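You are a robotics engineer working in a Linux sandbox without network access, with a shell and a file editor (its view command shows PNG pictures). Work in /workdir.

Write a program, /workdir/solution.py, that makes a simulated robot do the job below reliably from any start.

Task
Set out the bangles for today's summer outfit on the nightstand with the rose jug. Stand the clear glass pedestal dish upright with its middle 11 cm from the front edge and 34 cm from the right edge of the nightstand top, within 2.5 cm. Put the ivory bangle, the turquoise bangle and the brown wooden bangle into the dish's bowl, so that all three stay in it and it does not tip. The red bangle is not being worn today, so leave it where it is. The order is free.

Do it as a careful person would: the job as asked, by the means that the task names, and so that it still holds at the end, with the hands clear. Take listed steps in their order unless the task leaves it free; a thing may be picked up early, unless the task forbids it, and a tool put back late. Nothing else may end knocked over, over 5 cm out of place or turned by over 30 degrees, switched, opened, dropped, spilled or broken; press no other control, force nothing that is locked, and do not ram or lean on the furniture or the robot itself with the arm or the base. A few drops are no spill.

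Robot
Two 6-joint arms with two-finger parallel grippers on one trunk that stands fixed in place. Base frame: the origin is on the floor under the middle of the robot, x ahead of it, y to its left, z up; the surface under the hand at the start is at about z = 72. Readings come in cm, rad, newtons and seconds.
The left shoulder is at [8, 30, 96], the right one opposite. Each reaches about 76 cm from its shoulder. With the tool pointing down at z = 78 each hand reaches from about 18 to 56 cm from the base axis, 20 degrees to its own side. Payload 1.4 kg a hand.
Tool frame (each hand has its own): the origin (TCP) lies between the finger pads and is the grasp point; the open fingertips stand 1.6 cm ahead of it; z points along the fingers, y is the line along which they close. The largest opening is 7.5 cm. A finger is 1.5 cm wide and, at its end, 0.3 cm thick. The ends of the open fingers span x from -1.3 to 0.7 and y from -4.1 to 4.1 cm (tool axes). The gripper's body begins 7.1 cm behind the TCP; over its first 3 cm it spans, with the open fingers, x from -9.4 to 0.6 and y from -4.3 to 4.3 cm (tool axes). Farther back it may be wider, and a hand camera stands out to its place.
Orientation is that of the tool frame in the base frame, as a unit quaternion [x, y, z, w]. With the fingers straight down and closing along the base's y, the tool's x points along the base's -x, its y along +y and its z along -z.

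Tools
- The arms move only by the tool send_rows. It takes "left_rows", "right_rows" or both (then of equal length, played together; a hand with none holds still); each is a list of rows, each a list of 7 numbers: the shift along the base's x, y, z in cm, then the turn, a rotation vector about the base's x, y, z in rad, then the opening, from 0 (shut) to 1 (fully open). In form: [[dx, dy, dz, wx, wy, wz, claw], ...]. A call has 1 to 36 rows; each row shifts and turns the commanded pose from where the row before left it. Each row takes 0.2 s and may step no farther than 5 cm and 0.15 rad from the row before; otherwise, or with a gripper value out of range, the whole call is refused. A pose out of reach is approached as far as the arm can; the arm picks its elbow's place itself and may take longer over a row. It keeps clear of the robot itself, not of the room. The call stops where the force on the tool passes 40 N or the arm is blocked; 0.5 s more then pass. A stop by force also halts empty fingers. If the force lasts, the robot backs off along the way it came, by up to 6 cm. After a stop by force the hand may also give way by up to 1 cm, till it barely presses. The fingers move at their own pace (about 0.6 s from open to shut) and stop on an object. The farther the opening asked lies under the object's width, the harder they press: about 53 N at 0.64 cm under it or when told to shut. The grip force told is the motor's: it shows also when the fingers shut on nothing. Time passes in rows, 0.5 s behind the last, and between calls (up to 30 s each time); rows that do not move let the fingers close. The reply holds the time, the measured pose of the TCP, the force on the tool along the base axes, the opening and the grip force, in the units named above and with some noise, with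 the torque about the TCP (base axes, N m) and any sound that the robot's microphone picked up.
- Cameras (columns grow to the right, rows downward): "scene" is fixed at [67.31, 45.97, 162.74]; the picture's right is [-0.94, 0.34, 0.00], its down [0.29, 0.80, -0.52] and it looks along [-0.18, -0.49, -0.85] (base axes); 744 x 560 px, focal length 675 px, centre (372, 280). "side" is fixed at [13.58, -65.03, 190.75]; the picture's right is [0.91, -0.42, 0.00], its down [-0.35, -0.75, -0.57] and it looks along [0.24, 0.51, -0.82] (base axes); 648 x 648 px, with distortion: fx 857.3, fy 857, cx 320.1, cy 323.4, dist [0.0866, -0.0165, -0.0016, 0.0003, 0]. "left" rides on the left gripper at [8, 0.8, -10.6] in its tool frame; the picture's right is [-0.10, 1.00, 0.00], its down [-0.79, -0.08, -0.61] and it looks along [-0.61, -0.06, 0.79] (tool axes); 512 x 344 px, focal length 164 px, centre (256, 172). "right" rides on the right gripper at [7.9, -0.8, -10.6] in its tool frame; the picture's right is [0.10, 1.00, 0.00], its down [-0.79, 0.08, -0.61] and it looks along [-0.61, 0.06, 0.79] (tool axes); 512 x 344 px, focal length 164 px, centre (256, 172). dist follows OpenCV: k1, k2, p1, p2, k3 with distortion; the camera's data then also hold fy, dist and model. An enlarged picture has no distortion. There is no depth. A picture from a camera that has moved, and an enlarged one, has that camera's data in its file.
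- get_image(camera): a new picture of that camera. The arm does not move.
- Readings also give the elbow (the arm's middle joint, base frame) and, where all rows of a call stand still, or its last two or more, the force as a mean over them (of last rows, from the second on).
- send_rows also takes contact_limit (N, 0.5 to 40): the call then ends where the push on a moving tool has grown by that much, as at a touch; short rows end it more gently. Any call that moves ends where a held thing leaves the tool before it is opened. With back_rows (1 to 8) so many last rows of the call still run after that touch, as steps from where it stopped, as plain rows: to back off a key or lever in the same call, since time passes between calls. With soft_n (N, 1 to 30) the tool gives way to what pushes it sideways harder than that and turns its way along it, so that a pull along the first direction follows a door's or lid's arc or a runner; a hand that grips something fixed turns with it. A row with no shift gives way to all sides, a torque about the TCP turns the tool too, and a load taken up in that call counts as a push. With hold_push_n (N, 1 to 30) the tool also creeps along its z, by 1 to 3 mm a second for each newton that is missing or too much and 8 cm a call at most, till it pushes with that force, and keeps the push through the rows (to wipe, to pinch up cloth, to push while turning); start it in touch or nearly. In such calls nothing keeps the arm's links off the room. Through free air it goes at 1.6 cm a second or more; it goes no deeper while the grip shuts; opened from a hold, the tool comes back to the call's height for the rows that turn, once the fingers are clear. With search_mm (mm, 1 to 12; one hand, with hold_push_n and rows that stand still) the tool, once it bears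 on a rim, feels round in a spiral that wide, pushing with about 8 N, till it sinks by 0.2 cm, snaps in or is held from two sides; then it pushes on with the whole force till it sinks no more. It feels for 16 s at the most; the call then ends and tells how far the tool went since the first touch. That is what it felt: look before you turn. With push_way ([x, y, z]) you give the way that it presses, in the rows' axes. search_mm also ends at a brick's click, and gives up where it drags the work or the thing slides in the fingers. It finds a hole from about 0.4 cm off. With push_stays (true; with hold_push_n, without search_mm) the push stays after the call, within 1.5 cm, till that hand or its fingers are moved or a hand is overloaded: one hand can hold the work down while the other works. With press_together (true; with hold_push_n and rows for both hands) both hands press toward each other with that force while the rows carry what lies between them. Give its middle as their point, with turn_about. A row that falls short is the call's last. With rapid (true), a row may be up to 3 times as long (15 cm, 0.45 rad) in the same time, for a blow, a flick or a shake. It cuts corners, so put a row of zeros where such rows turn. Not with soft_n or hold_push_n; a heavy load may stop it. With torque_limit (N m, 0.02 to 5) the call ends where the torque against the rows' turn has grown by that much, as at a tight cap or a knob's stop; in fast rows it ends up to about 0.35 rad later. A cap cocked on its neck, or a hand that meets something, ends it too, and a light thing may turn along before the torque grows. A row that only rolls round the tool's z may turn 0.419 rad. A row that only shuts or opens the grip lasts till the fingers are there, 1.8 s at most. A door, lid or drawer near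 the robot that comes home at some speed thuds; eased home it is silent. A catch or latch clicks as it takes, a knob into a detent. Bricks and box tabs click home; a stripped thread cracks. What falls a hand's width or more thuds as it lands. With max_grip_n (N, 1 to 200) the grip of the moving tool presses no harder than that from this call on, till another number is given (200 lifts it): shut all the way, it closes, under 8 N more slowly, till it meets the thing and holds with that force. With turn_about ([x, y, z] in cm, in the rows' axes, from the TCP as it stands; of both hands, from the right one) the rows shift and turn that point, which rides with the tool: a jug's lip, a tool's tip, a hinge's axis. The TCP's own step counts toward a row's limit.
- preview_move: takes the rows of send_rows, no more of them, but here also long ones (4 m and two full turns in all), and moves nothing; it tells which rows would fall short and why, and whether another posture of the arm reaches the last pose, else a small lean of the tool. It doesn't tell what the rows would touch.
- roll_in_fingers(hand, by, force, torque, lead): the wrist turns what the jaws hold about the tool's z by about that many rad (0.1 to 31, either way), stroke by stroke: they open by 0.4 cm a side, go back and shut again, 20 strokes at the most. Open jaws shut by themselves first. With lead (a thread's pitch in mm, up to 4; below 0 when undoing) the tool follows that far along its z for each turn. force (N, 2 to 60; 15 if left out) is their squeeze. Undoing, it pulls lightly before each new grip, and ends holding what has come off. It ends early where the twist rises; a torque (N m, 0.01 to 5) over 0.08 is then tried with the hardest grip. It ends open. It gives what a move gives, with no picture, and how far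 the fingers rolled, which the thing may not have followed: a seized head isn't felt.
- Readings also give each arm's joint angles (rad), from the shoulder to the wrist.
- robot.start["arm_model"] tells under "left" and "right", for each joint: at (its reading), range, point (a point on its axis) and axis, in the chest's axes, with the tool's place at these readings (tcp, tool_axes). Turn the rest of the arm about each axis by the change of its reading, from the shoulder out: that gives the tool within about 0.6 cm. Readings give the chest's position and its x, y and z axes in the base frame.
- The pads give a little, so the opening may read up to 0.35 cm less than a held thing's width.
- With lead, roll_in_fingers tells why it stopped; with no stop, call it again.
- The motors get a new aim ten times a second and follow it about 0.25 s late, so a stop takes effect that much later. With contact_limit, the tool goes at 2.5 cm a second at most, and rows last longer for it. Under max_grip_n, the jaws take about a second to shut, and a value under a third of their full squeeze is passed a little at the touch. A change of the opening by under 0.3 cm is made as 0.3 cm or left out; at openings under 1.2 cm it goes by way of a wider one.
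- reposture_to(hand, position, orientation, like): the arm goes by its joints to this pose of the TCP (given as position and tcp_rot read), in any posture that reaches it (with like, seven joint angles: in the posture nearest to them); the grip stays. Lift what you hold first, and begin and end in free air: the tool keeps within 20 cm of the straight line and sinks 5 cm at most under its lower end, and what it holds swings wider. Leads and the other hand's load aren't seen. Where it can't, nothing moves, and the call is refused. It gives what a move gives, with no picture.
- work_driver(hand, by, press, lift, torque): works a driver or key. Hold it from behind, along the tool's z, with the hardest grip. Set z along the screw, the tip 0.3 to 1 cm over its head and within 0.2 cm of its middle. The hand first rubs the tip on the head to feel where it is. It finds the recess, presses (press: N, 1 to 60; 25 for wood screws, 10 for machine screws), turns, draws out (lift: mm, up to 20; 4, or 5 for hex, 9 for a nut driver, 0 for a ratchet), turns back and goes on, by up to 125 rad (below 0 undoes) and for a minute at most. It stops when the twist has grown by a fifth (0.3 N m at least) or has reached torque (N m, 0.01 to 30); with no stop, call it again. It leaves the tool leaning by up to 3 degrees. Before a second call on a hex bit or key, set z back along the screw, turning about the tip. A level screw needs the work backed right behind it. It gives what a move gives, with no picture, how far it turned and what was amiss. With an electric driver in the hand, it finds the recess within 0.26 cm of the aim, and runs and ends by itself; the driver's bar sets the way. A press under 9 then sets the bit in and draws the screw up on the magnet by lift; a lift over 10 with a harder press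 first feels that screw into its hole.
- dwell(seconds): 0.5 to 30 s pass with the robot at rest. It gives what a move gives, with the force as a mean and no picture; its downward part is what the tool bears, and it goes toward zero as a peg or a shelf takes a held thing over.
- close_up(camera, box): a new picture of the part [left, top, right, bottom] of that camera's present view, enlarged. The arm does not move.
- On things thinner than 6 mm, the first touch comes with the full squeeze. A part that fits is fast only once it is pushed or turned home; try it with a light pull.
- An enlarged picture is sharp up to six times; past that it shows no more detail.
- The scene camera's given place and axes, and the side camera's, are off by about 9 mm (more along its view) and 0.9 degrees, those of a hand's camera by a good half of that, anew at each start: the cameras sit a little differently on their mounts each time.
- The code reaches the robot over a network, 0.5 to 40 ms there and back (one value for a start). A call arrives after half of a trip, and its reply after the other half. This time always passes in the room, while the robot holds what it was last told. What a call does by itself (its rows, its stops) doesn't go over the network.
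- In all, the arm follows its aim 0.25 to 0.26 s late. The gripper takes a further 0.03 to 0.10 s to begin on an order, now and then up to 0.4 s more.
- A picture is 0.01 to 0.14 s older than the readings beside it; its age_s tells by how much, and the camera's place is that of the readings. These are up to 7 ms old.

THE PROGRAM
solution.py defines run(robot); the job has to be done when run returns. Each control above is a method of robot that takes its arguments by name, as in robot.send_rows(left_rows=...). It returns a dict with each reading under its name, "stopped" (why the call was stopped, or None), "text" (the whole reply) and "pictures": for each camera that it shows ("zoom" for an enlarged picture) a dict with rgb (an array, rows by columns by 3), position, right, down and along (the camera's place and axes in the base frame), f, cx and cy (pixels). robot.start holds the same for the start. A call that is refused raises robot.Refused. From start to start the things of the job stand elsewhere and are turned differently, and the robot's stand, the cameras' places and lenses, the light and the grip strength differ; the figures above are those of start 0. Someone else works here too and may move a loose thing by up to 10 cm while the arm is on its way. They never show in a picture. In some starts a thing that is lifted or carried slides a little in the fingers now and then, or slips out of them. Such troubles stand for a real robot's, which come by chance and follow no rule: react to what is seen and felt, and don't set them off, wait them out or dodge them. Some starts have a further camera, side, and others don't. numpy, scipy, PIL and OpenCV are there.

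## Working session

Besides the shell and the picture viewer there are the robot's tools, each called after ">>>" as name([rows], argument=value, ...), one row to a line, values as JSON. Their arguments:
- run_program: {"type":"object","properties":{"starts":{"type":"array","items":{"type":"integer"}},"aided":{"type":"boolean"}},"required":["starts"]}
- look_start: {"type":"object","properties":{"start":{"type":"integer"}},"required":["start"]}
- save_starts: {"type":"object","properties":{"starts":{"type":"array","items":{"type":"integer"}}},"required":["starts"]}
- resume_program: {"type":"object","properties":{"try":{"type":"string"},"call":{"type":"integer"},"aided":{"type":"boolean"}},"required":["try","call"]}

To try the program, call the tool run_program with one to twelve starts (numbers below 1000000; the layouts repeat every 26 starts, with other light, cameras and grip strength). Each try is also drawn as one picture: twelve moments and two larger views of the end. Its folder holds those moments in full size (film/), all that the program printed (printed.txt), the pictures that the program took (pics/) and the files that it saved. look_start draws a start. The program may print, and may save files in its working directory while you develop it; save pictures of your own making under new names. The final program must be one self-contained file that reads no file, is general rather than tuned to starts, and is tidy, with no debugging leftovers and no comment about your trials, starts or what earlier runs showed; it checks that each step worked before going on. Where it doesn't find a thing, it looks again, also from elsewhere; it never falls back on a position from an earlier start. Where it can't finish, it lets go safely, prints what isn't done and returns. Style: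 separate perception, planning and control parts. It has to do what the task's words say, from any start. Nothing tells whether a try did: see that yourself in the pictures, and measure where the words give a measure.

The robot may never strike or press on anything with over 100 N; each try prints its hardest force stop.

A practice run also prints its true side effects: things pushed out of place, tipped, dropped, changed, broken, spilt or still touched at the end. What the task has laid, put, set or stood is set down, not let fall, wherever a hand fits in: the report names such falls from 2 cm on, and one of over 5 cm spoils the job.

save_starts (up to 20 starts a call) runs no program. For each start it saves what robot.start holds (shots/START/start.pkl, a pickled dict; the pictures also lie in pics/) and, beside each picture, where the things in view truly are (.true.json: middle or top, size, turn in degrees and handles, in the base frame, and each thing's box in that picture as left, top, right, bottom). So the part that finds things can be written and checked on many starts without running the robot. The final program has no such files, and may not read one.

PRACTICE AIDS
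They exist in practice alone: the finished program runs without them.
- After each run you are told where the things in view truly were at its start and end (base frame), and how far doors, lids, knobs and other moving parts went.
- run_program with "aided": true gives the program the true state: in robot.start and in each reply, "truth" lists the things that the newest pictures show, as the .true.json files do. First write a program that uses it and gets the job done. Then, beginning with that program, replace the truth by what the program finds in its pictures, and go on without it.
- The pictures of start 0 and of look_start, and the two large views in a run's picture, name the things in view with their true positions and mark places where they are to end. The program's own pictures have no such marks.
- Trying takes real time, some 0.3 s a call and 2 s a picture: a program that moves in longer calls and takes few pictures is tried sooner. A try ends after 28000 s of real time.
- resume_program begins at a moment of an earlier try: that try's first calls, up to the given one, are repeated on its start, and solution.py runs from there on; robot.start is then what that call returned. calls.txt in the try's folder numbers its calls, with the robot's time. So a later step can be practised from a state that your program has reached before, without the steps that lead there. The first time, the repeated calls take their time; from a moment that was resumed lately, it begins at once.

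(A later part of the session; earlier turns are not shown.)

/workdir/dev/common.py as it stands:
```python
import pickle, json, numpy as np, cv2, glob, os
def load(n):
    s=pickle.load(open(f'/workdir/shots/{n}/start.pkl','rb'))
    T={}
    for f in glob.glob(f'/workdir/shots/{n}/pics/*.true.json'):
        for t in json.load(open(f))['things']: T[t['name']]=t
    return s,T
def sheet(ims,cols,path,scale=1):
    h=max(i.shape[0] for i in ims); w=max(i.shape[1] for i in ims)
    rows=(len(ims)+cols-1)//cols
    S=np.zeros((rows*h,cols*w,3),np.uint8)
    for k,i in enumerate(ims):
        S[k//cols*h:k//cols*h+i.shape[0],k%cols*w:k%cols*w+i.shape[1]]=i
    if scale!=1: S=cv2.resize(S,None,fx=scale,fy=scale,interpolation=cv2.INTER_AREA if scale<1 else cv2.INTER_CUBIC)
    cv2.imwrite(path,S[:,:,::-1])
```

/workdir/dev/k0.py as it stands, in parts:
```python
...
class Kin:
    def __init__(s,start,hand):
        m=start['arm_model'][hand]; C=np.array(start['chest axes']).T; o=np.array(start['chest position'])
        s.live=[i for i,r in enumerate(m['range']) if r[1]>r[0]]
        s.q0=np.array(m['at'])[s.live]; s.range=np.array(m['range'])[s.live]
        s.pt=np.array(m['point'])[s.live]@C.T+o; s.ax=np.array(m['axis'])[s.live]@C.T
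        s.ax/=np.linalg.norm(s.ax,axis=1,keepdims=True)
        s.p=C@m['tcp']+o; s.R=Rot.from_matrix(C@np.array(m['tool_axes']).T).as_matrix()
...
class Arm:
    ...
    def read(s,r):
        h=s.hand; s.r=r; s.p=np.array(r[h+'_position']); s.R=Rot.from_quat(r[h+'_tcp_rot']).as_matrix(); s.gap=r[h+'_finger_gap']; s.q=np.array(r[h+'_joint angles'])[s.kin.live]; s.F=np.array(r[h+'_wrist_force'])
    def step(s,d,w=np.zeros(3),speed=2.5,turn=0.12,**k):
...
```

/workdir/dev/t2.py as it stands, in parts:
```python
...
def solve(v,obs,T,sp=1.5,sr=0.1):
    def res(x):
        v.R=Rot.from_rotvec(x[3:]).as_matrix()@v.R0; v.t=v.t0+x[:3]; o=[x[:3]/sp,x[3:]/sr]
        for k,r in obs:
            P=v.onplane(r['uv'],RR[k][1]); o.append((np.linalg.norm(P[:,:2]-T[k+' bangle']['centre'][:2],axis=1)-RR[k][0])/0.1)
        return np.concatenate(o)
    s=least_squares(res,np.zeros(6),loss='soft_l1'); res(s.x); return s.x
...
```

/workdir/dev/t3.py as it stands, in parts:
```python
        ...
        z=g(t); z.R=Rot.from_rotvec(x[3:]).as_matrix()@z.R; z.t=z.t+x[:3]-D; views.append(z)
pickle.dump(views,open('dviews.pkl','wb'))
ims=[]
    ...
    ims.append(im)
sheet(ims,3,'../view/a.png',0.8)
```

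View /workdir/view/a.png

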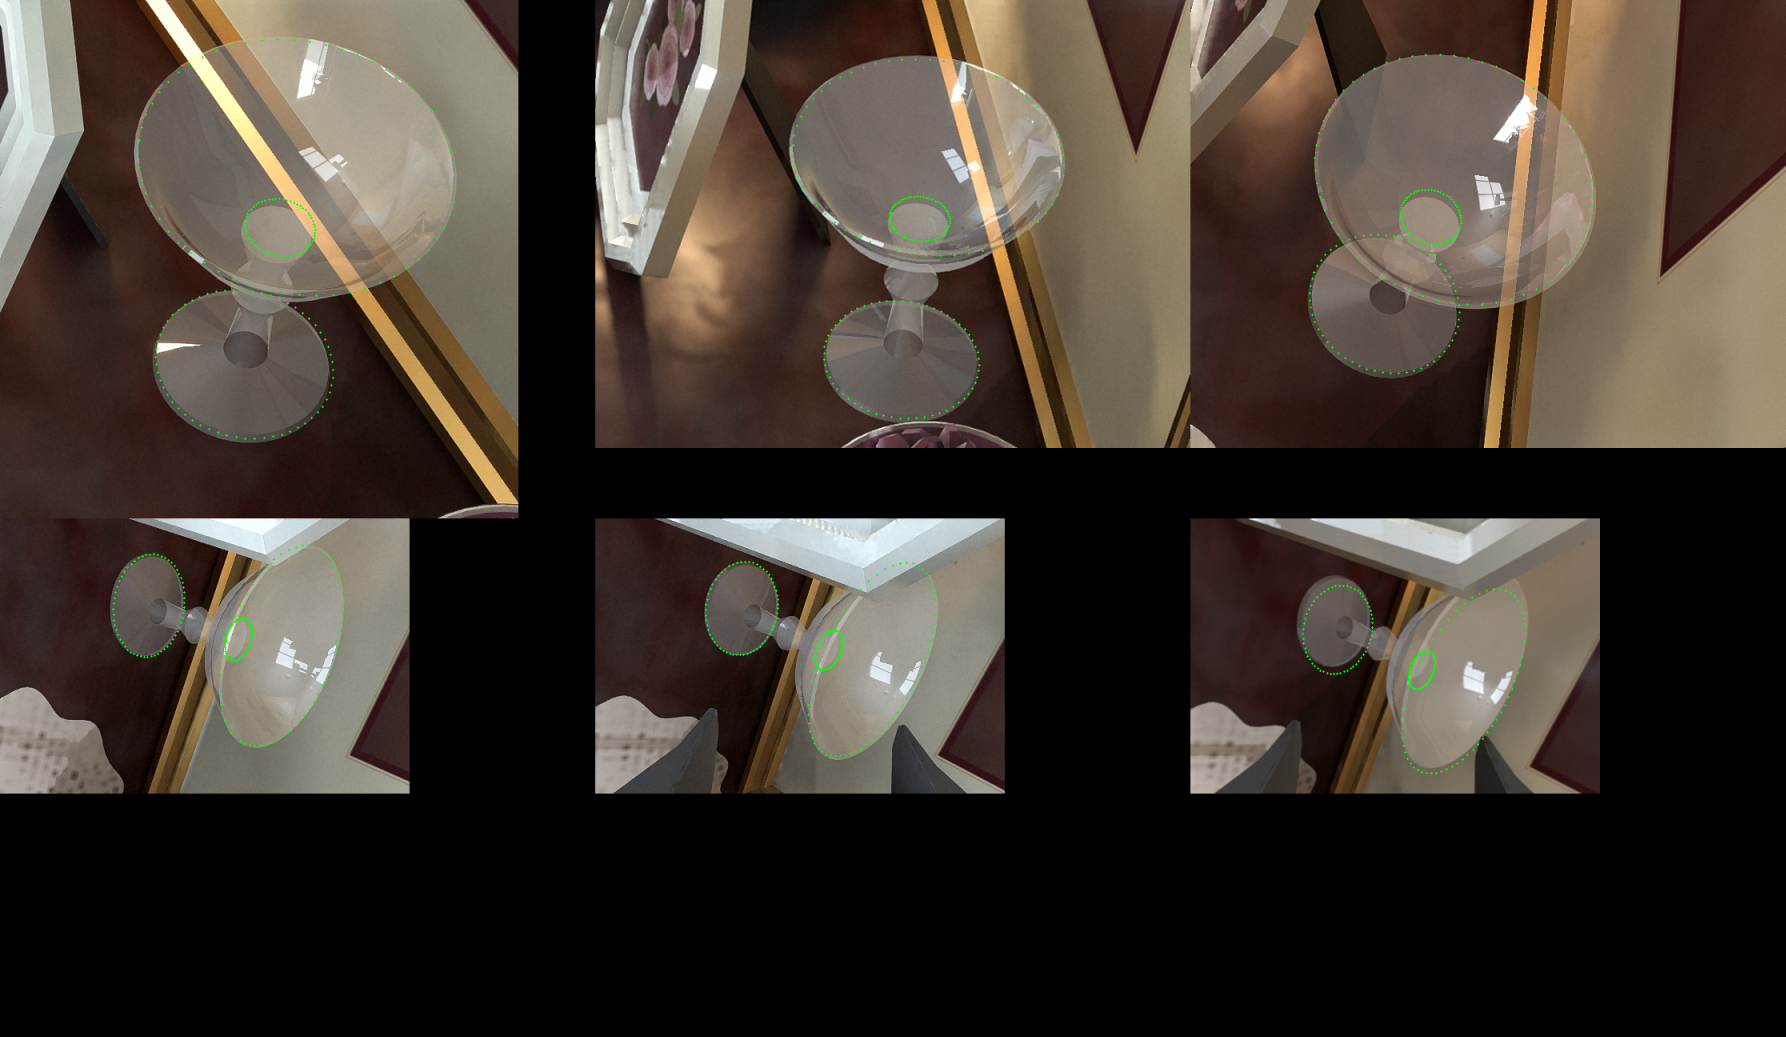

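```bash
mkdir -p /workdir/dev/src; cd /workdir/dev; cat > src/a_head.py <<'E'
"""Stands the glass pedestal dish on its place and lays three bangles into its bowl.

Perception fits the outlines of things of known shape to the pictures, which also corrects the
cameras' poses. Planning picks grasps and ways that keep clear of what was seen. Control moves
the soft arms by what the hand cameras measure. Lengths are in cm, angles in rad.
"""
import cv2
import numpy as np
from scipy import ndimage
from scipy.spatial.transform import Rotation

UP = np.array([0.0, 0.0, 1.0])
TOP_Z = 72.0
GOAL_FROM_FRONT, GOAL_FROM_RIGHT = 11.0, 34.0
WORN = ("ivory", "turquoise", "wooden")


class Trouble(Exception):
    """A step did not work."""


# ------------------------------------------------------------------------------------ geometry

def unit(v):
    v = np.asarray(v, float)
    return v / np.maximum(np.linalg.norm(v, axis=-1, keepdims=True), 1e-9)


def norm(v):
    return np.linalg.norm(v, axis=-1)


def turn(vector):
    return Rotation.from_rotvec(vector).as_matrix()


def turn_vector(matrix):
    return Rotation.from_matrix(matrix).as_rotvec()


def heading(angle):
    angle = np.asarray(angle, float)
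    return np.stack([np.cos(angle), np.sin(angle), 0 * angle], -1)


def bearing(v):
    return np.arctan2(v[1], v[0])


def circle(count):
    return heading(np.linspace(0, 2 * np.pi, count, endpoint=False))


def tilt(axes):
    return np.arccos(np.clip(axes[2, 2], -1, 1))


class Pose:
    """A place and axes, with what is expected of them and how firmly (3 shifts, 3 turns)."""

    def __init__(self, p, R=None, spread=None):
        self.p = np.array(p, float)
        self.R = np.eye(3) if R is None else np.array(R, float)
        self.expect(spread)

    def expect(self, spread):
        """Takes the present pose as the expected one. With no spread, a fit leaves it alone."""
        self.p0, self.R0 = self.p.copy(), self.R.copy()
        self.spread = None if spread is None else np.maximum(spread, 1e-4)

    def deviation(self):
        return np.r_[self.p - self.p0, turn_vector(self.R @ self.R0.T)]

    def nudge(self, step):
        self.p = self.p + step[:3]
        self.R = turn(step[3:]) @ self.R

    def to_world(self, points):
        return points @ self.R.T + self.p

    def to_own(self, points):
        return (points - self.p) @ self.R

    def __matmul__(self, other):
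        return Pose(self.to_world(other.p), self.R @ other.R)

    def inverse(self):
        return Pose(-self.p @ self.R, self.R.T)


E
cat > src/b_view.py <<'E'
# ------------------------------------------------------------------------ perception: pictures

def camera_pose(picture):
    axes = np.stack([picture["right"], picture["down"], picture["along"]], 1)
    return Pose(picture["position"], Rotation.from_matrix(axes).as_matrix())


class View:
    """A picture with its lens and its camera's pose."""

    def __init__(self, picture, camera):
        self.camera = camera
        self.rgb = np.asarray(picture["rgb"], np.float32)
        self.f = np.array([picture["f"], picture.get("fy", picture["f"])], float)
        self.centre = np.array([picture["cx"], picture["cy"]], float) - 0.5
        self.dist = picture.get("dist")
        self.size = np.array(self.rgb.shape[1::-1])
        self._slopes = {}

    def project(self, points):
        d = self.camera.to_own(np.asarray(points, float))
        n = np.where(d[..., 2:] > 0.5, d[..., :2] / np.maximum(d[..., 2:], 0.5), 9.0)
        if self.dist is not None:
            k1, k2, p1, p2, k3 = self.dist
            x, y = np.clip(n[..., 0], -1, 1), np.clip(n[..., 1], -1, 1)
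            r = x * x + y * y
            g = 1 + r * (k1 + r * (k2 + r * k3))
            n = np.stack([x * g + 2 * p1 * x * y + p2 * (r + 2 * x * x),
                          y * g + p1 * (r + 2 * y * y) + 2 * p2 * x * y], -1)
        return n * self.f + self.centre

    def shows(self, pixels):
        return ((pixels > 2) & (pixels < self.size - 3)).all(-1)

    def across(self, normals):
        """The picture's direction across the edges that have these normals."""
        return unit((normals @ self.camera.R)[..., :2])

    def cm_per_pixel(self, point):
        return max(self.camera.to_own(point)[2], 3.0) / self.f[0]

    def sample(self, pixels, image=None):
        image = self.rgb if image is None else image
        grid = np.clip(pixels, -9, 9999).astype(np.float32).reshape(-1, pixels.shape[-2], 2)
        return cv2.remap(image, grid, None, cv2.INTER_LINEAR).reshape(pixels.shape[:-1] + image.shape[2:])

    def slopes(self, channel):
        """The gradient of one grey channel, in units of the picture's grain."""
        if channel not in self._slopes:
            red, green, blue = np.moveaxis(self.rgb, 2, 0)
            grey = 0.3 * green + 0.7 * blue if channel == "pale" else self.rgb.max(2)
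            grey = cv2.GaussianBlur(np.sqrt(grey + 20), (0, 0), 1.2)
            slopes = np.dstack(np.gradient(grey)[::-1])
            self._slopes[channel] = slopes / max(np.percentile(norm(slopes), 35), 0.006)
        return self._slopes[channel]


def edge_quality(along, strength):
    """From 0 to 1: how well a gradient stands out of the grain and points the expected way."""
    return (np.maximum(along, 0) ** 2 / (strength ** 2 + 3.0)) ** 3


def measure_edges(view, shape, points, normals, reach):
    """For each outline point: how far along its normal the picture's edge lies, and its quality."""
    offsets = np.linspace(-reach, reach, 33)
    pixels = view.project(points[:, None] + offsets[:, None] * normals[:, None])
    slopes = view.sample(pixels, view.slopes(shape.channel))
    along = -(slopes * view.across(normals)[:, None]).sum(-1)
    if not shape.bright:
        along = np.abs(along)
    before, here, after = along[:, :-2], along[:, 1:-1], along[:, 2:]
    quality = (edge_quality(along, norm(slopes)) * view.shows(pixels))[:, 1:-1] * ((here >= before) & (here > after))
    best = (quality * np.abs(here) ** 0.3 * np.exp(-2 * (offsets[1:-1] / reach) ** 2)).argmax(1)
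    at = np.arange(len(points)), best
    fine = 0.5 * (before - after)[at] / np.minimum((before - 2 * here + after)[at], -1e-6)
    return offsets[best + 1] + np.clip(fine, -0.5, 0.5) * (offsets[1] - offsets[0]), quality[at]


E
cat > src/c_shapes.py <<'E'
# -------------------------------------------------------------------------- perception: shapes
# outline(eye) gives the points of a shape's edges as seen from eye, and normals that are square
# to the lines of sight and point to the darker side. All is in the shape's own frame.

def sight_normals(points, tangents, outward, eye):
    normals = unit(np.cross(tangents, points - eye))
    return normals * np.sign((normals * outward).sum(-1, keepdims=True))


class Lathe:
    """A turned shape of convex parts, each a list of (radius, height) with a number of samples."""
    channel, bright = "pale", True

    def __init__(self, parts, slack):
        self.parts = [(np.array(profile, float), count) for profile, count in parts]
        self.slack = slack

    def outline(self, eye):
        found = [self.part_outline(profile, count, eye) for profile, count in self.parts]
        return tuple(np.concatenate(column) for column in zip(*found))

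    @staticmethod
    def part_outline(profile, count, eye):
        sight = unit(profile[:, 1].mean() * UP - eye)
        side = unit(np.cross(sight, UP + [1e-4, 0, 0]))
        ways = circle(count)
        normals = unit(0.7 * ways[:, :1] * side + ways[:, 1:2] * np.cross(side, sight))
        for _ in range(3):
            radial = unit(normals * [1, 1, 0])
            radius, height = profile[(np.stack([norm(normals[:, :2]), normals[:, 2]], 1) @ profile.T).argmax(1)].T
            points = radial * radius[:, None] + height[:, None] * UP
            sight = unit(points - eye)
            normals = unit(normals - sight * (normals * sight).sum(1, keepdims=True))
        return points, normals


class Torus:
    """A bangle; its origin is its middle."""
    channel, bright, slack = "vivid", True, 0.06

    def __init__(self, radius, tube):
        self.radius, self.tube = radius, tube

    def outline(self, eye):
        radial = circle(40)
        core = self.radius * radial
        normals = unit(np.cross(np.cross(UP, radial), eye - core))
        normals = np.concatenate([normals, -normals])
        return np.concatenate([core, core]) + self.tube * normals, normals


E
cat > src/d_fit.py <<'E'
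# ------------------------------------------------------------------------- perception: fitting

class Thing(Pose):
    """A shape at a pose."""

    def __init__(self, shape, p, R=None, spread=None):
        super().__init__(p, R, spread)
        self.shape = shape

    def outline(self, view):
        points, normals = self.shape.outline(self.to_own(view.camera.p))
        return self.to_world(points), normals @ self.R.T

    def edges(self, view, reach):
        """Its outline in a view, the measured offsets from it, their quality and their error."""
        points, normals = self.outline(view)
        error = np.hypot(self.shape.slack, 0.5 * view.cm_per_pixel(points.mean(0)))
        reach = max(reach, 3 * error)
        return (points, normals) + measure_edges(view, self.shape, points, normals, reach) + (error,)

    def support(self, view):
        """The share of its outline that the view confirms."""
        _, _, offsets, quality, error = self.edges(view, 0)
        return float(np.mean(quality * np.exp(-0.5 * (offsets / (1.3 * error)) ** 2)))


def fit(sightings, reaches=(0.8, 0.6, 0.4, 0.3, 0.2, 0.2)):
    """Moves the loose ones among the things and cameras till the outlines lie on the pictures' edges.

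    sightings is a list of (thing, view); reaches tells how far each round looks for edges.
    """
    loose = list(dict.fromkeys(pose for thing, view in sightings for pose in (thing, view.camera)
                               if pose.spread is not None))
    if not loose:
        return
    firmness = np.concatenate([pose.spread for pose in loose]) ** -2.0
    for reach in reaches:
        rows, data = [], []
        for thing, view in sightings:
            points, normals, offsets, quality, error = thing.edges(view, reach)
            block = np.zeros((len(points), len(loose), 6))
            for pose, sign in ((thing, 1), (view.camera, -1)):
                if pose in loose:
                    block[:, loose.index(pose)] = sign * np.hstack([normals, np.cross(points - pose.p, normals)])
            rows.append(block.reshape(len(points), -1))
            data.append(np.stack([offsets, quality, np.full(len(points), error)]))
        rows, (offsets, quality, error) = np.concatenate(rows), np.concatenate(data, 1)
        pull = firmness * np.concatenate([pose.deviation() for pose in loose])
        step = np.zeros(len(firmness))
        for width in (0.8, 0.5, 0.3, 0.2):
            scale = np.maximum(width * reach, 2 * error)
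            weight = 0.5 * quality / error ** 2 / (1 + ((offsets - rows @ step) / scale) ** 2) ** 2
            step = np.linalg.solve((rows.T * weight) @ rows + np.diag(firmness), (rows.T * weight) @ offsets - pull)
        for pose, part in zip(loose, step.reshape(-1, 6)):
            pose.nudge(part)


def edge_maps(view, channel, blur):
    """For each of 16 ways: how much better the edges near each pixel point that way than any other."""
    slopes = view.slopes(channel)
    strength = norm(slopes)
    size = 2 * int(np.clip(round(blur), 1, 14)) + 1
    disc = cv2.getStructuringElement(cv2.MORPH_ELLIPSE, (size, size))
    maps = np.stack([cv2.dilate(cv2.blur(edge_quality(-slopes @ way[:2], strength).astype(np.float32), (3, 3)), disc)
                     for way in circle(16)])
    return maps - maps.mean(0)


def search(shape, views, xs, ys, z, axes=(np.eye(3),), slop=0.4, count=4):
    """The places on a level grid where the shape's outline meets the most edges, best first."""
    grid = np.stack(np.meshgrid(xs, ys, [z], indexing="ij"), -1)[:, :, 0]
    scores = np.zeros((len(axes),) + grid.shape[:2])
    for view in views:
        maps = edge_maps(view, shape.channel, slop / view.cm_per_pixel(grid.mean((0, 1))))
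        for k, i, j in np.ndindex(len(axes), -(-len(xs) // 12), -(-len(ys) // 12)):
            block = np.s_[12 * i:12 * i + 12, 12 * j:12 * j + 12]
            middle = grid[block].mean((0, 1))
            points, normals = Thing(shape, middle, axes[k]).outline(view)
            way = np.round(bearing(view.across(normals).T) * 8 / np.pi).astype(int) % 16
            pixels = view.project(grid[block][:, :, None] + (points - middle))
            u, v = np.moveaxis(np.clip(np.round(pixels), 0, view.size - 1).astype(int), -1, 0)
            scores[k][block] += (maps[way, v, u] * view.shows(pixels)).mean(-1)
    found = []
    for _ in range(count):
        k, i, j = np.unravel_index(scores.argmax(), scores.shape)
        found.append(Thing(shape, grid[i, j], axes[k]))
        scores[:, norm(grid - grid[i, j]) < 1.5] = -np.inf
    return found


E
cat > build.sh <<'E'
#!/bin/bash
cd /workdir/dev; cat src/*.py > lib.py
E
chmod +x build.sh; ./build.sh
cat >> common.py <<'E'
np.set_printoptions(precision=2,suppress=True,linewidth=170)
def draw(v,things,scale=1,im=None):
    im=np.ascontiguousarray(v.rgb.astype(np.uint8)) if im is None else im
    if scale!=1: im=cv2.resize(im,None,fx=scale,fy=scale,interpolation=cv2.INTER_CUBIC)
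    for t in things:
        P,N,o,q,e=t.edges(v,0)
        for u,ok in zip((v.project(P)+.5)*scale-.5,(q>0.4)&(abs(o)<1.5*e)):
            if abs(u).max()<5000: cv2.circle(im,tuple(np.round(u*16).astype(int)),20,(0,255,0) if ok else (255,0,255),-1,cv2.LINE_AA,4)
    return im
E
cat > t4.py <<'E'
from common import *; import lib; from lib import *
old=pickle.load(open('dviews.pkl','rb'))
views=[View(dict(rgb=o.rgb,f=o.f[0],cx=o.c[0]+.5,cy=o.c[1]+.5),Pose(o.t,o.R)) for o in old]
def make(x):
    R,H,h0,pw,rf,zf,rk,zk=x
    t=np.linspace(0,1,25); r=1.2+(R-1.2)*t
    z=h0+(H-h0)*(1-np.sqrt(1-pw*(r/R)**2))/(1-np.sqrt(1-pw))
    return Lathe([(np.stack([r,z],1),64),([(rf,0),(rf,zf)],40)],0.1)
x=np.array([5.35,12.6,8.4,0.85,3.2,0.3,1.1,5.0])
from scipy.optimize import least_squares
for it in range(4):
    D=Thing(make(x),[0,0,0]); M=[]
    for k,v in enumerate(views):
        v.camera.expect([.4,.4,.3,.02,.02,.02] if k%5>1 else [.2,.2,.2,.002,.002,.002]) if it==0 else None
        fit([(D,v)],(0.8,.6,.4,.3,.3) if it==0 else (.3,.3))
        P,N,o,q,e=D.edges(v,0.4); M.append((P+o[:,None]*N,q))
    def res(z):
        T=Thing(make(np.r_[z[:6],x[6:]]),[0,0,0]); out=[(z[:6]-x[:6])*0.05]
        for k,(v,(Q,q)) in enumerate(zip(views,M)):
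            P,N=T.outline(v); d=z[6+3*k:9+3*k]; out+=[((Q+d-P)*N).sum(1)*q,d*(0.1 if k%5>1 else 0.3)]
        return np.concatenate(out)
    s=least_squares(res,np.r_[x[:6],np.zeros(3*len(views))],loss='cauchy',f_scale=0.08); x[:6]=s.x[:6]; print(x)
D=Thing(make(x),[0,0,0]); print(make(x).parts[0][0][::3]); print([round(D.support(v),2) for v in views]); print([v.camera.deviation()[:3] for v in views])
sheet([draw(views[k],[D]) for k in (0,5,10)]+[draw(views[k],[D],1.45) for k in (2,8,14)],3,'../view/a.png',0.8)
E
time python3 t4.py
```

```text
[ 5.37 12.77  7.73  0.24  3.15  0.41  1.1   5.  ]
[ 5.37 12.79  7.62  0.16  3.15  0.42  1.1   5.  ]
[ 5.38 12.79  7.61  0.18  3.15  0.44  1.1   5.  ]
[ 5.38 12.79  7.59  0.16  3.15  0.44  1.1   5.  ]
[[ 1.2   7.83]
 [ 1.72  8.1 ]
 [ 2.24  8.46]
 [ 2.77  8.92]
 [ 3.29  9.48]
 [ 3.81 10.14]
 [ 4.33 10.91]
 [ 4.86 11.79]
 [ 5.38 12.79]]
[0.67, 0.88, 0.83, 0.81, 0.79, 0.93, 0.49, 0.89, 0.86, 0.8, 0.9, 0.5, 0.91, 0.91, 0.87]
[array([-0.04, -0.03,  0.02]), array([ 0.02, -0.01,  0.08]), array([-0.12,  0.02,  0.08]), array([-0.16,  0.06,  0.07]), array([-0.11,  0.06,  0.  ]), array([0.05, 0.02, 0.01]), array([-0.02, -0.02, -0.02]), array([ 0.19,  0.11, -0.1 ]), array([ 0.19,  0.11, -0.09]), array([ 0.13,  0.17, -0.15]), array([-0.07,  0.06,  0.04]), array([-0.01, -0.01,  0.  ]), array([ 0.36, -0.25,  0.18]), array([ 0.32, -0.29,  0.09]), array([ 0.33, -0.28,  0.03])]
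real	0m13.715s
user	0m16.385s
sys	0m0.324s
```

View /workdir/view/a.png

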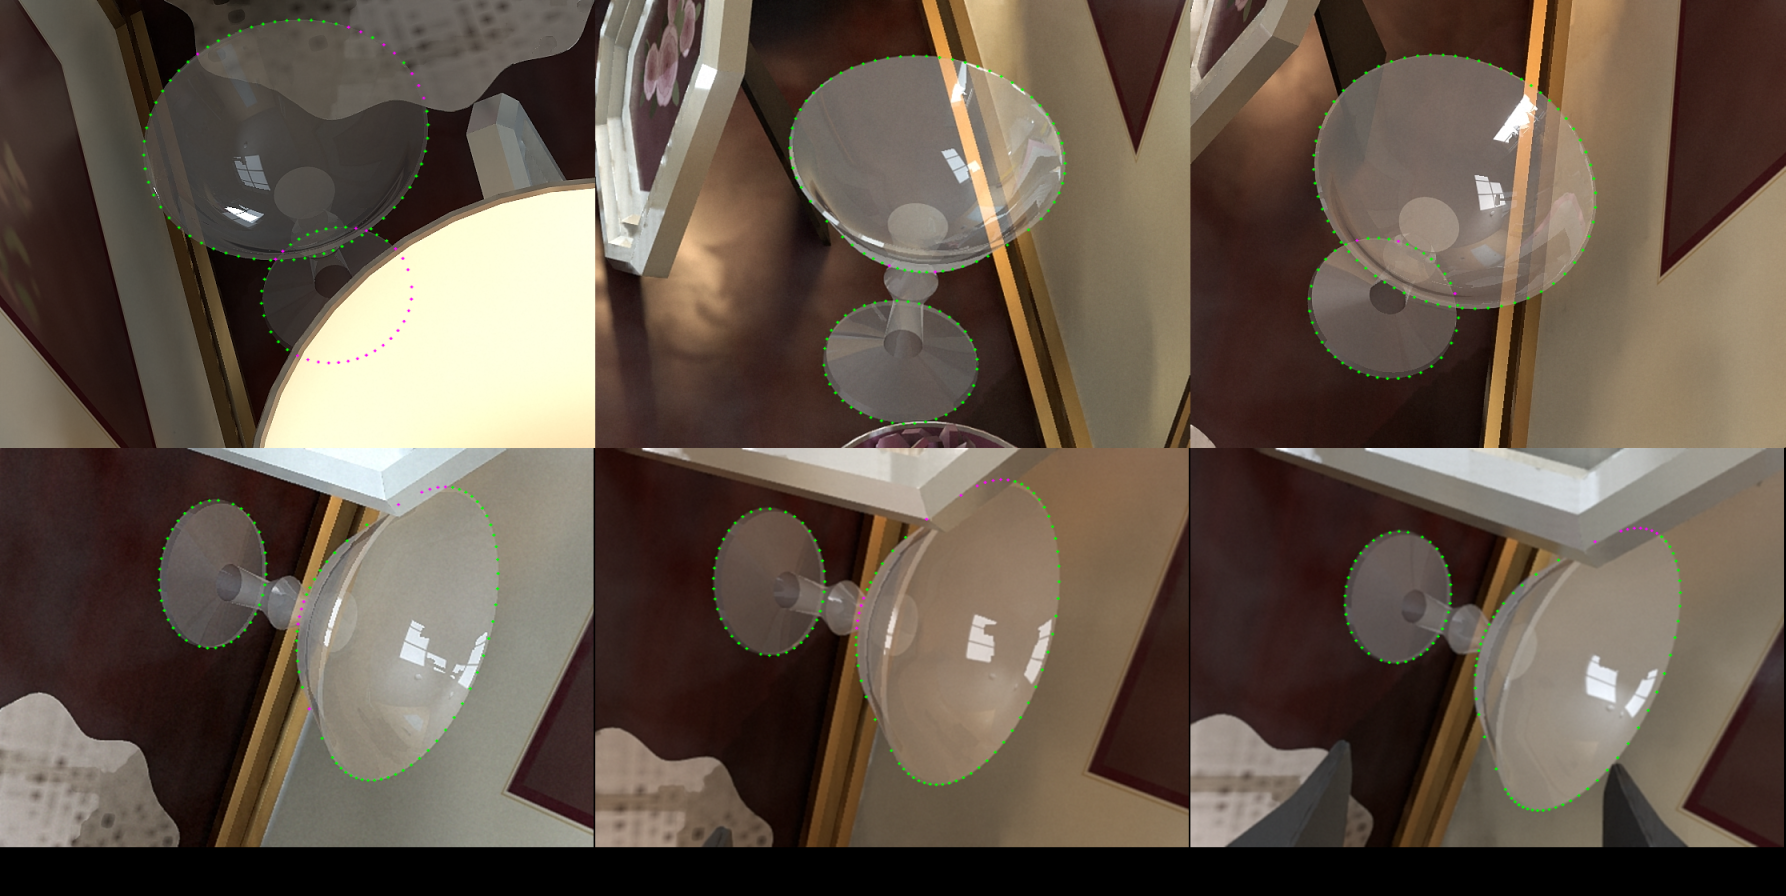

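```bash
cd /workdir/dev;  python3 -c "
from common import *
fs=sorted(glob.glob('../runs/004_start10/pics/*zoom.png'))
ims=[]
for f in (fs[0],fs[3]):
    im=cv2.imread(f)[:,:,::-1]; im=(255*(im/255)**0.7).astype(np.uint8)[100:]
    im=cv2.resize(im,None,fx=3,fy=3,interpolation=cv2.INTER_CUBIC)
    for x in range(0,512,20):
        im[::8,x*3]=(255,255,0); cv2.putText(im,str(x),(x*3+2,12),0,.4,(255,255,0),1)
    for y in range(0,244,20):
        im[y*3,::8]=(255,255,0); cv2.putText(im,str(y+100),(2,y*3-2),0,.4,(255,255,0),1)
    ims.append(im); print(open(f[:-3]+'json').read())
sheet(ims,1,'../view/a.png')
"
```

```text
{"position": [32.84, -31.51, 100.42], "right": [-0.1526, 0.9883, -0.0062], "down": [0.7787, 0.1241, 0.615], "along": [0.6086, 0.089, -0.7885], "f": 420.7, "cx": 256.0, "cy": 184.8, "age_s": 0.025}
{"position": [32.85, -31.47, 100.42], "right": [-0.1544, 0.9879, -0.0075], "down": [0.7784, 0.1263, 0.6149], "along": [0.6085, 0.0891, -0.7885], "f": 420.7, "cx": 256.0, "cy": 184.8, "age_s": 0.026}
```

View /workdir/view/a.png

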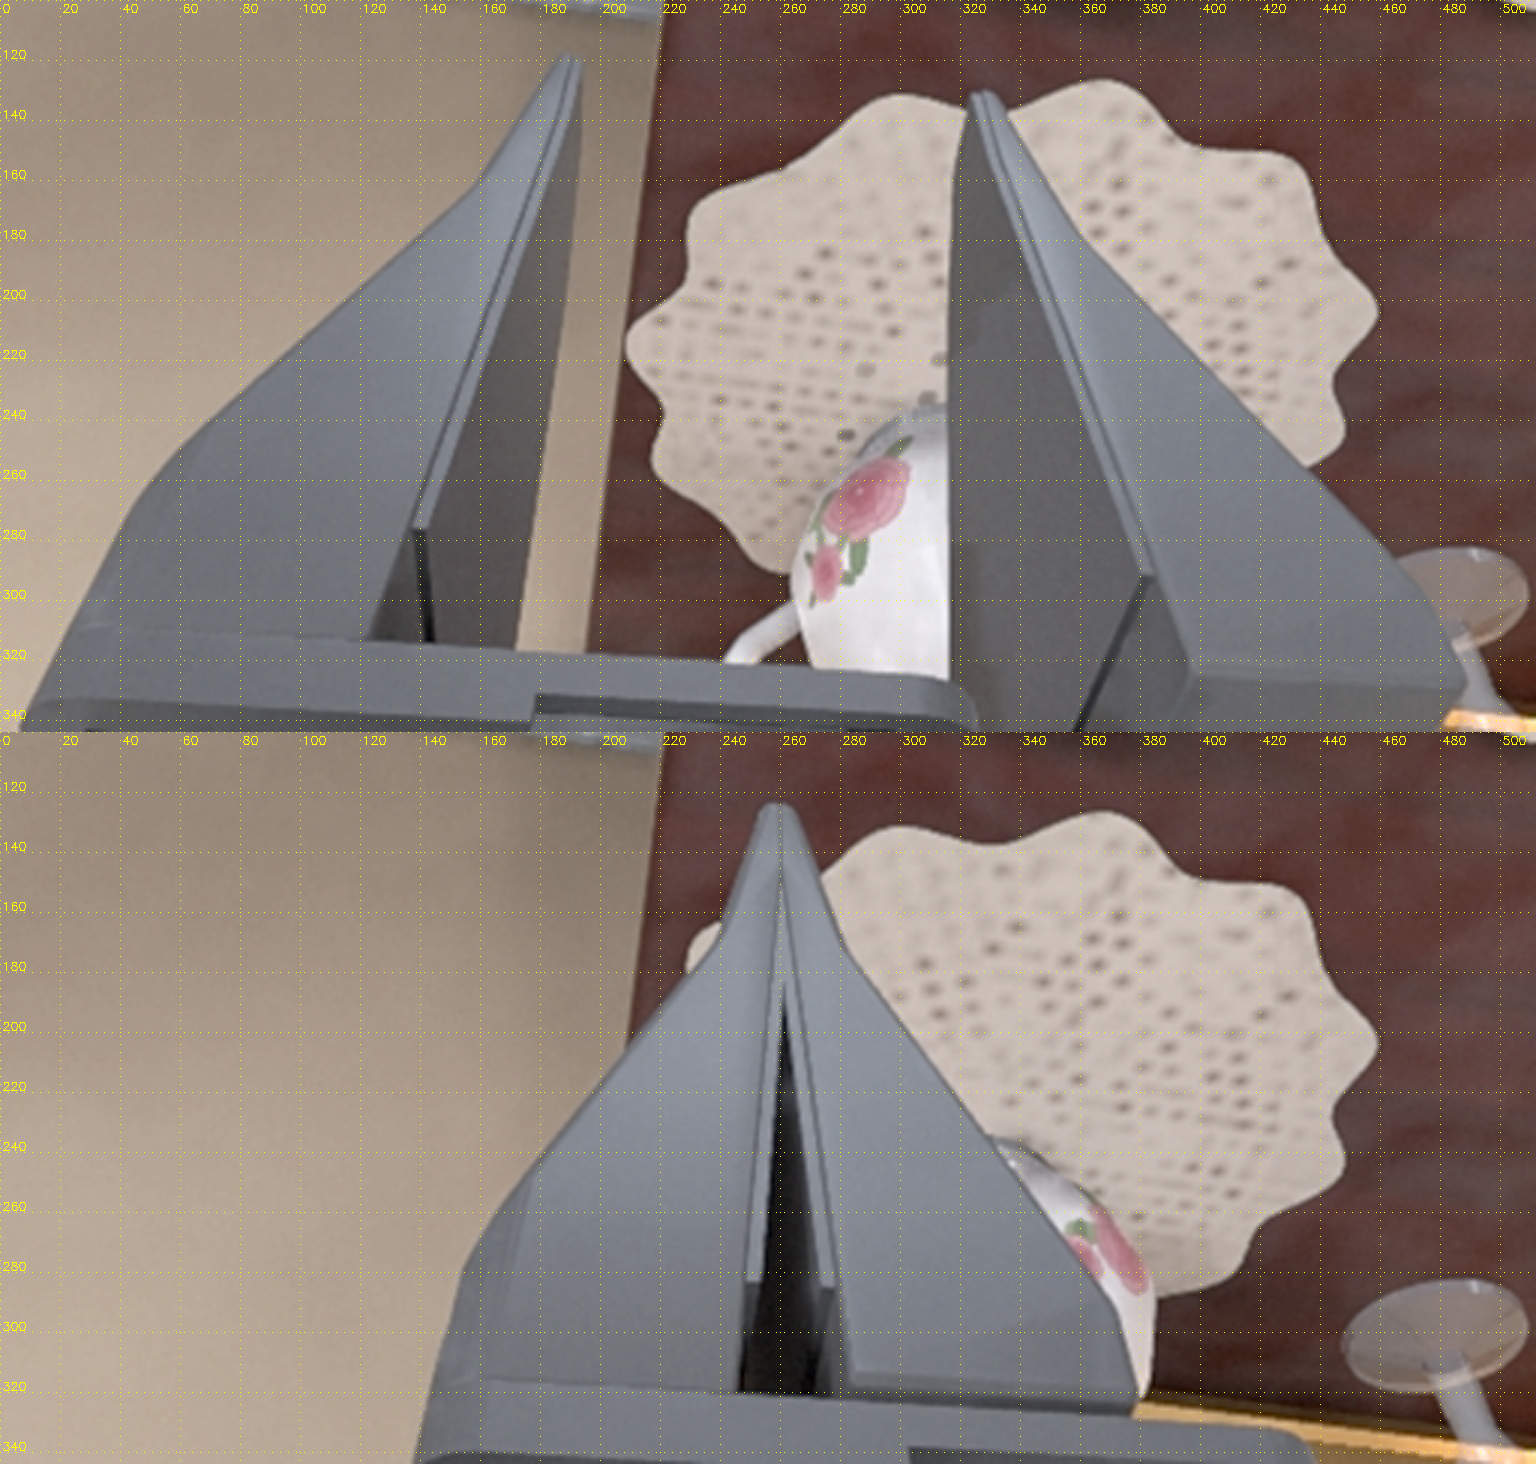

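```bash
cd /workdir/dev; cat > t5.py <<'E'
from common import *; import lib; from lib import *
from scipy.optimize import least_squares
def mount(s,h):
    return Pose(s[h+'_position'],Rotation.from_quat(s[h+'_tcp_rot']).as_matrix()).inverse()@camera_pose(s['pictures'][h])
M={}
for h in ('left','right'):
    ms=[mount(load(n)[0],h) for n in range(40)]
    M[h]=Pose(np.median([m.p for m in ms],0),Rotation.from_matrix([m.R for m in ms]).mean().as_matrix()); print(h,M[h].p,np.round(M[h].R.T,4).tolist())
cam=Pose(M['right'].p,M['right'].R)
v=View(dict(rgb=np.zeros((344,512,3)),f=420.7,cx=256,cy=184.8),cam)
obs={'tipout':[(186,119),(331,131),(254,124),(264,124.5)],'kink':[(158,163),(361,180),(240,168),(282,172)],'sh':[(62,250),(456,274),(176,250),(350,262)],'pad':[(144,276),(380,291),(253,283),(273,285)],'base':[(23,309),(488,326),(146,316),(380,318)]}
gs=[(-1,4.51),(1,4.51),(-1,0),(1,0)]
def res(x):
    cam.p=M['right'].p+[0,x[0],0]; cam.R=turn(x[1]*M['right'].R[:,2])@M['right'].R
    return np.concatenate([(v.project(np.array([[p[0],s*(p[1]+g/2),p[2]] for s,g in gs]))-(np.array(o)-.5)).ravel() for p,o in zip(x[2:].reshape(-1,3),obs.values())])
s=least_squares(res,np.r_[0,0,np.tile([0,.5,-1.],5)],loss='soft_l1'); print(s.x[:2],s.x[2:].reshape(-1,3),s.fun.round(0))
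# back edge of pad on plane y=gap/2+0.05..
for u in [(323,132),(318,160),(316,200),(316,260),(316,320),(194,122),(193,160),(187,210),(179,265),(172,315)]:
    d=cam.R@np.r_[(np.array(u)-.5-v.centre)/v.f,1]; sg=1 if u[0]>256 else -1
    y=2.255
    for i in range(5):
        P=cam.p+d*(sg*y-cam.p[1])/d[1]; y=2.255+0.035*(1.6-P[2])
    print(u,P)
pickle.dump({h:(m.p,m.R) for h,m in M.items()},open('mounts.pkl','wb'))
E
python3 t5.py
```

```text
left [  7.97   0.8  -10.7 ] [[-0.0977, 0.9952, 0.0002], [-0.787, -0.0771, -0.6121], [-0.6091, -0.06, 0.7908]]
right [  7.94  -0.8  -10.65] [[0.0977, 0.9952, -0.0002], [-0.7871, 0.0771, -0.612], [-0.609, 0.06, 0.7909]]
[-0.01  0.01] [[ 1.04  0.16  1.58]
 [ 1.16  0.58 -1.17]
 [ 1.45  1.82 -4.72]
 [ 1.01  0.21 -5.  ]
 [ 0.94  2.27 -5.78]] [-1.  0. -0. -1.  0.  0. -0.  0. -1.  1.  0. -3. -0.  1. -1. -0.  1. -1.  0. -5.  0.  5.  2.  2. -1.  2. -0. -1.  0.  0.  0. -1.  1. -2.  1.  2. -1. -3. -1.  5.]
(323, 132) [0.75 2.24 1.89]
(318, 160) [-0.33  2.25  1.77]
(316, 200) [-1.5   2.28  0.94]
(316, 260) [-2.92  2.33 -0.64]
(316, 320) [-4.27  2.39 -2.13]
(194, 122) [ 0.49 -2.23  2.41]
(193, 160) [-0.93 -2.24  2.11]
(187, 210) [-2.05 -2.29  0.61]
(179, 265) [-2.92 -2.35 -1.18]
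(172, 315) [-3.69 -2.4  -2.59]
```

```bash
cd /workdir/dev; cat > t6.py <<'E'
from common import *; import lib; from lib import *
from scipy.optimize import least_squares
M={h:Pose(*m) for h,m in pickle.load(open('mounts.pkl','rb')).items()}
class Fingers:
    channel,bright,slack='pale',False,0.03
    def __init__(s,gap,L): s.gap=gap; s.L=L
    def outline(s,eye):
        P=[];T=[]
        for line in s.L:
            for a,b in zip(line[:-1],line[1:]):
                t=np.linspace(0.08,0.92,10)[:,None]
                for sg in (1,-1):
                    m=np.array([1,sg,1]); P.append((a+(b-a)*t+[0,s.gap/2,0])*m); T.append(np.tile((b-a)*m,(len(t),1)))
        P=np.concatenate(P); T=np.concatenate(T)
        return P,unit(np.cross(T,P-eye))
def lines(x):
    x=x.reshape(-1,3); return [x[0:3],np.array([x[3],x[4]]),x[5:8]]
x0=np.array([[1.04,.16,1.58],[1.16,.58,-1.17],[1.45,1.82,-4.72],[1.0,0.0,1.5],[1.0,.21,-5],[0.5,0,1.6],[-1.2,0.03,0.9],[-2.9,.08,-.9]]); x0[:,0]-=0.3; x0=x0.ravel()
def coarse(v,F):
    maps=edge_maps(v,'pale',1); maps=np.maximum(maps[:8],maps[8:])
    P,N=F.outline(v); way=np.round(bearing(v.across(N).T)*8/np.pi).astype(int)%8
    g=np.arange(-1.6,1.61,0.1); G=np.stack(np.meshgrid(g,g,g[::2]),-1).reshape(-1,3)@v.camera.R.T
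    u,w=np.moveaxis(np.clip(np.round(v.project(P-G[:,None])),0,v.size-1).astype(int),-1,0)
    sc=maps[way,w,u].mean(1); v.camera.p=v.camera.p+G[sc.argmax()]
V=[]
for n in range(40):
    s,T=load(n)
    for h in ('left','right'):
        v=View(s['pictures'][h],Pose(M[h].p,M[h].R,[.5,.5,.5,.005,.005,.005])); v.gap=s[h+'_finger_gap']; v.n=n;v.h=h
        F=Thing(Fingers(v.gap,lines(x0)),[0,0,0]); coarse(v,F); V.append(v)
for f,g in zip(sorted(glob.glob('../runs/004_start10/pics/*zoom.png')),(4.51,3.0,1.52)):
    v=View(dict(rgb=cv2.imread(f)[:,:,::-1],f=420.7,cx=256,cy=184.8),V[21].camera); v.gap=g; v.n=10; v.h='z'; V.append(v)
x=x0.copy()
for it in range(6):
    Ms=[]
    for v in V[:80]:
        fit([(Thing(Fingers(w.gap,lines(x)),[0,0,0]),w) for w in V if w.camera is v.camera],(0.3,0.2,0.15))
    for v in V:
        F=Thing(Fingers(v.gap,lines(x)),[0,0,0]); P,N,o,q,e=F.edges(v,0.2); Ms.append((P+o[:,None]*N,q*(4 if v.h=='z' else 1)))
    def res(z):
        out=[(z-x0)*0.3]
        for v,(Q,q) in zip(V,Ms):
            P,N=Fingers(v.gap,lines(z)).outline(v.camera.p); out.append(((Q-P)*N).sum(1)*q)
        return np.concatenate(out)
    x=least_squares(res,x,loss='cauchy',f_scale=0.05,max_nfev=4).x
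    dev=np.array([v.camera.deviation() for v in V[:80]]); m=np.median(dev[:,:3],0)*[1,0,1]
    x=(x.reshape(-1,3)-m).ravel()
    for v in V[:80]: v.camera.p=v.camera.p-m
    print(m,dev.std(0))
print(x.reshape(-1,3).round(2).tolist())
S=np.array([Thing(Fingers(v.gap,lines(x)),[0,0,0]).support(v) for v in V]); print(np.sort(S))
print(np.c_[dev[:24,:3],np.degrees(dev[:24,3:])])
o=list(np.argsort(S)[:5])+[8,9,80,82]
sheet([draw(V[k],[Thing(Fingers(V[k].gap,lines(x)),[0,0,0])],2 if k<80 else 1)[(240 if k<80 else 0):(584 if k<80 else 344),(200 if k<80 else 0):(824 if k<80 else 512)] for k in o],3,'../view/a.png')
E
time python3 t6.py
```

```text
[0.03 0.   0.23] [0.43 0.32 0.55 0.   0.   0.  ]
[-0.02  0.   -0.03] [0.43 0.32 0.54 0.   0.   0.  ]
[-0.  0. -0.] [0.43 0.32 0.54 0.   0.   0.  ]
[0.   0.   0.01] [0.43 0.32 0.54 0.   0.   0.  ]
[-0.    0.   -0.01] [0.43 0.32 0.54 0.   0.   0.  ]
[-0.  0.  0.] [0.43 0.32 0.54 0.   0.   0.  ]
[[0.85, 0.17, 1.38], [0.84, 0.61, -1.39], [0.87, 2.0, -4.88], [0.68, -0.23, 1.29], [0.58, 0.4, -5.2], [0.07, -0.09, 1.69], [-1.64, 0.01, 0.53], [-2.87, 0.07, -1.43]]
[0.52 0.57 0.58 0.58 0.58 0.59 0.6  0.62 0.62 0.62 0.62 0.62 0.62 0.63 0.63 0.63 0.63 0.64 0.64 0.64 0.64 0.64 0.64 0.64 0.65 0.65 0.65 0.65 0.65 0.65 0.66 0.66 0.66
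 0.66 0.66 0.66 0.67 0.67 0.67 0.67 0.67 0.67 0.67 0.68 0.68 0.68 0.68 0.68 0.69 0.69 0.69 0.69 0.7  0.7  0.7  0.7  0.7  0.71 0.71 0.71 0.71 0.71 0.71 0.72 0.72 0.73
 0.73 0.73 0.73 0.74 0.74 0.74 0.74 0.74 0.75 0.75 0.75 0.75 0.76 0.76 0.77 0.8  0.82]
[[-0.04  0.2   0.04 -0.57 -0.08  0.13]
 [-0.45 -0.04 -0.24 -0.05 -0.02 -0.09]
 [ 0.12  0.46  0.48 -0.03 -0.04 -0.  ]
 [ 0.21 -0.41  0.91  0.21  0.02 -0.09]
 [ 0.03 -0.04 -0.71 -0.08 -0.08 -0.01]
 [ 0.4  -0.13 -0.32 -0.07  0.03 -0.03]
 [ 0.11  0.15 -0.44 -0.09 -0.17 -0.01]
 [-0.65 -0.01  0.66  0.27  0.08 -0.13]
 [-0.41 -0.27  0.59 -0.12 -0.06 -0.03]
 [-0.78 -0.27  1.54 -0.26  0.    0.14]
 [-0.05  0.37 -0.46 -0.27 -0.06  0.04]
 [ 0.31 -0.57 -0.05 -0.1   0.02  0.03]
 [ 0.16  0.04  0.45 -0.31 -0.03  0.03]
 [ 0.36 -0.17  0.47 -0.48  0.08  0.16]
 [-0.04  0.27  0.17 -0.27 -0.05  0.08]
 [-0.21  0.2  -0.36 -0.52 -0.05  0.15]
 [-0.11 -0.43  1.02  0.25  0.12 -0.09]
 [-0.88 -0.19  0.79  0.13  0.1  -0.08]
 [-1.01  0.3   0.8  -0.43  0.02  0.2 ]
 [ 0.07 -0.24 -0.25 -0.1   0.01  0.04]
 [ 0.4  -0.87 -0.17  0.35  0.   -0.1 ]
 [-0.16 -0.1  -0.59 -0.04  0.07 -0.34]
 [-0.58  0.14  0.92 -0.15 -0.06  0.04]
 [ 0.02  0.48 -0.27  0.04  0.02 -0.01]]
real	0m19.409s
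user	0m17.861s
sys	0m2.125s
```

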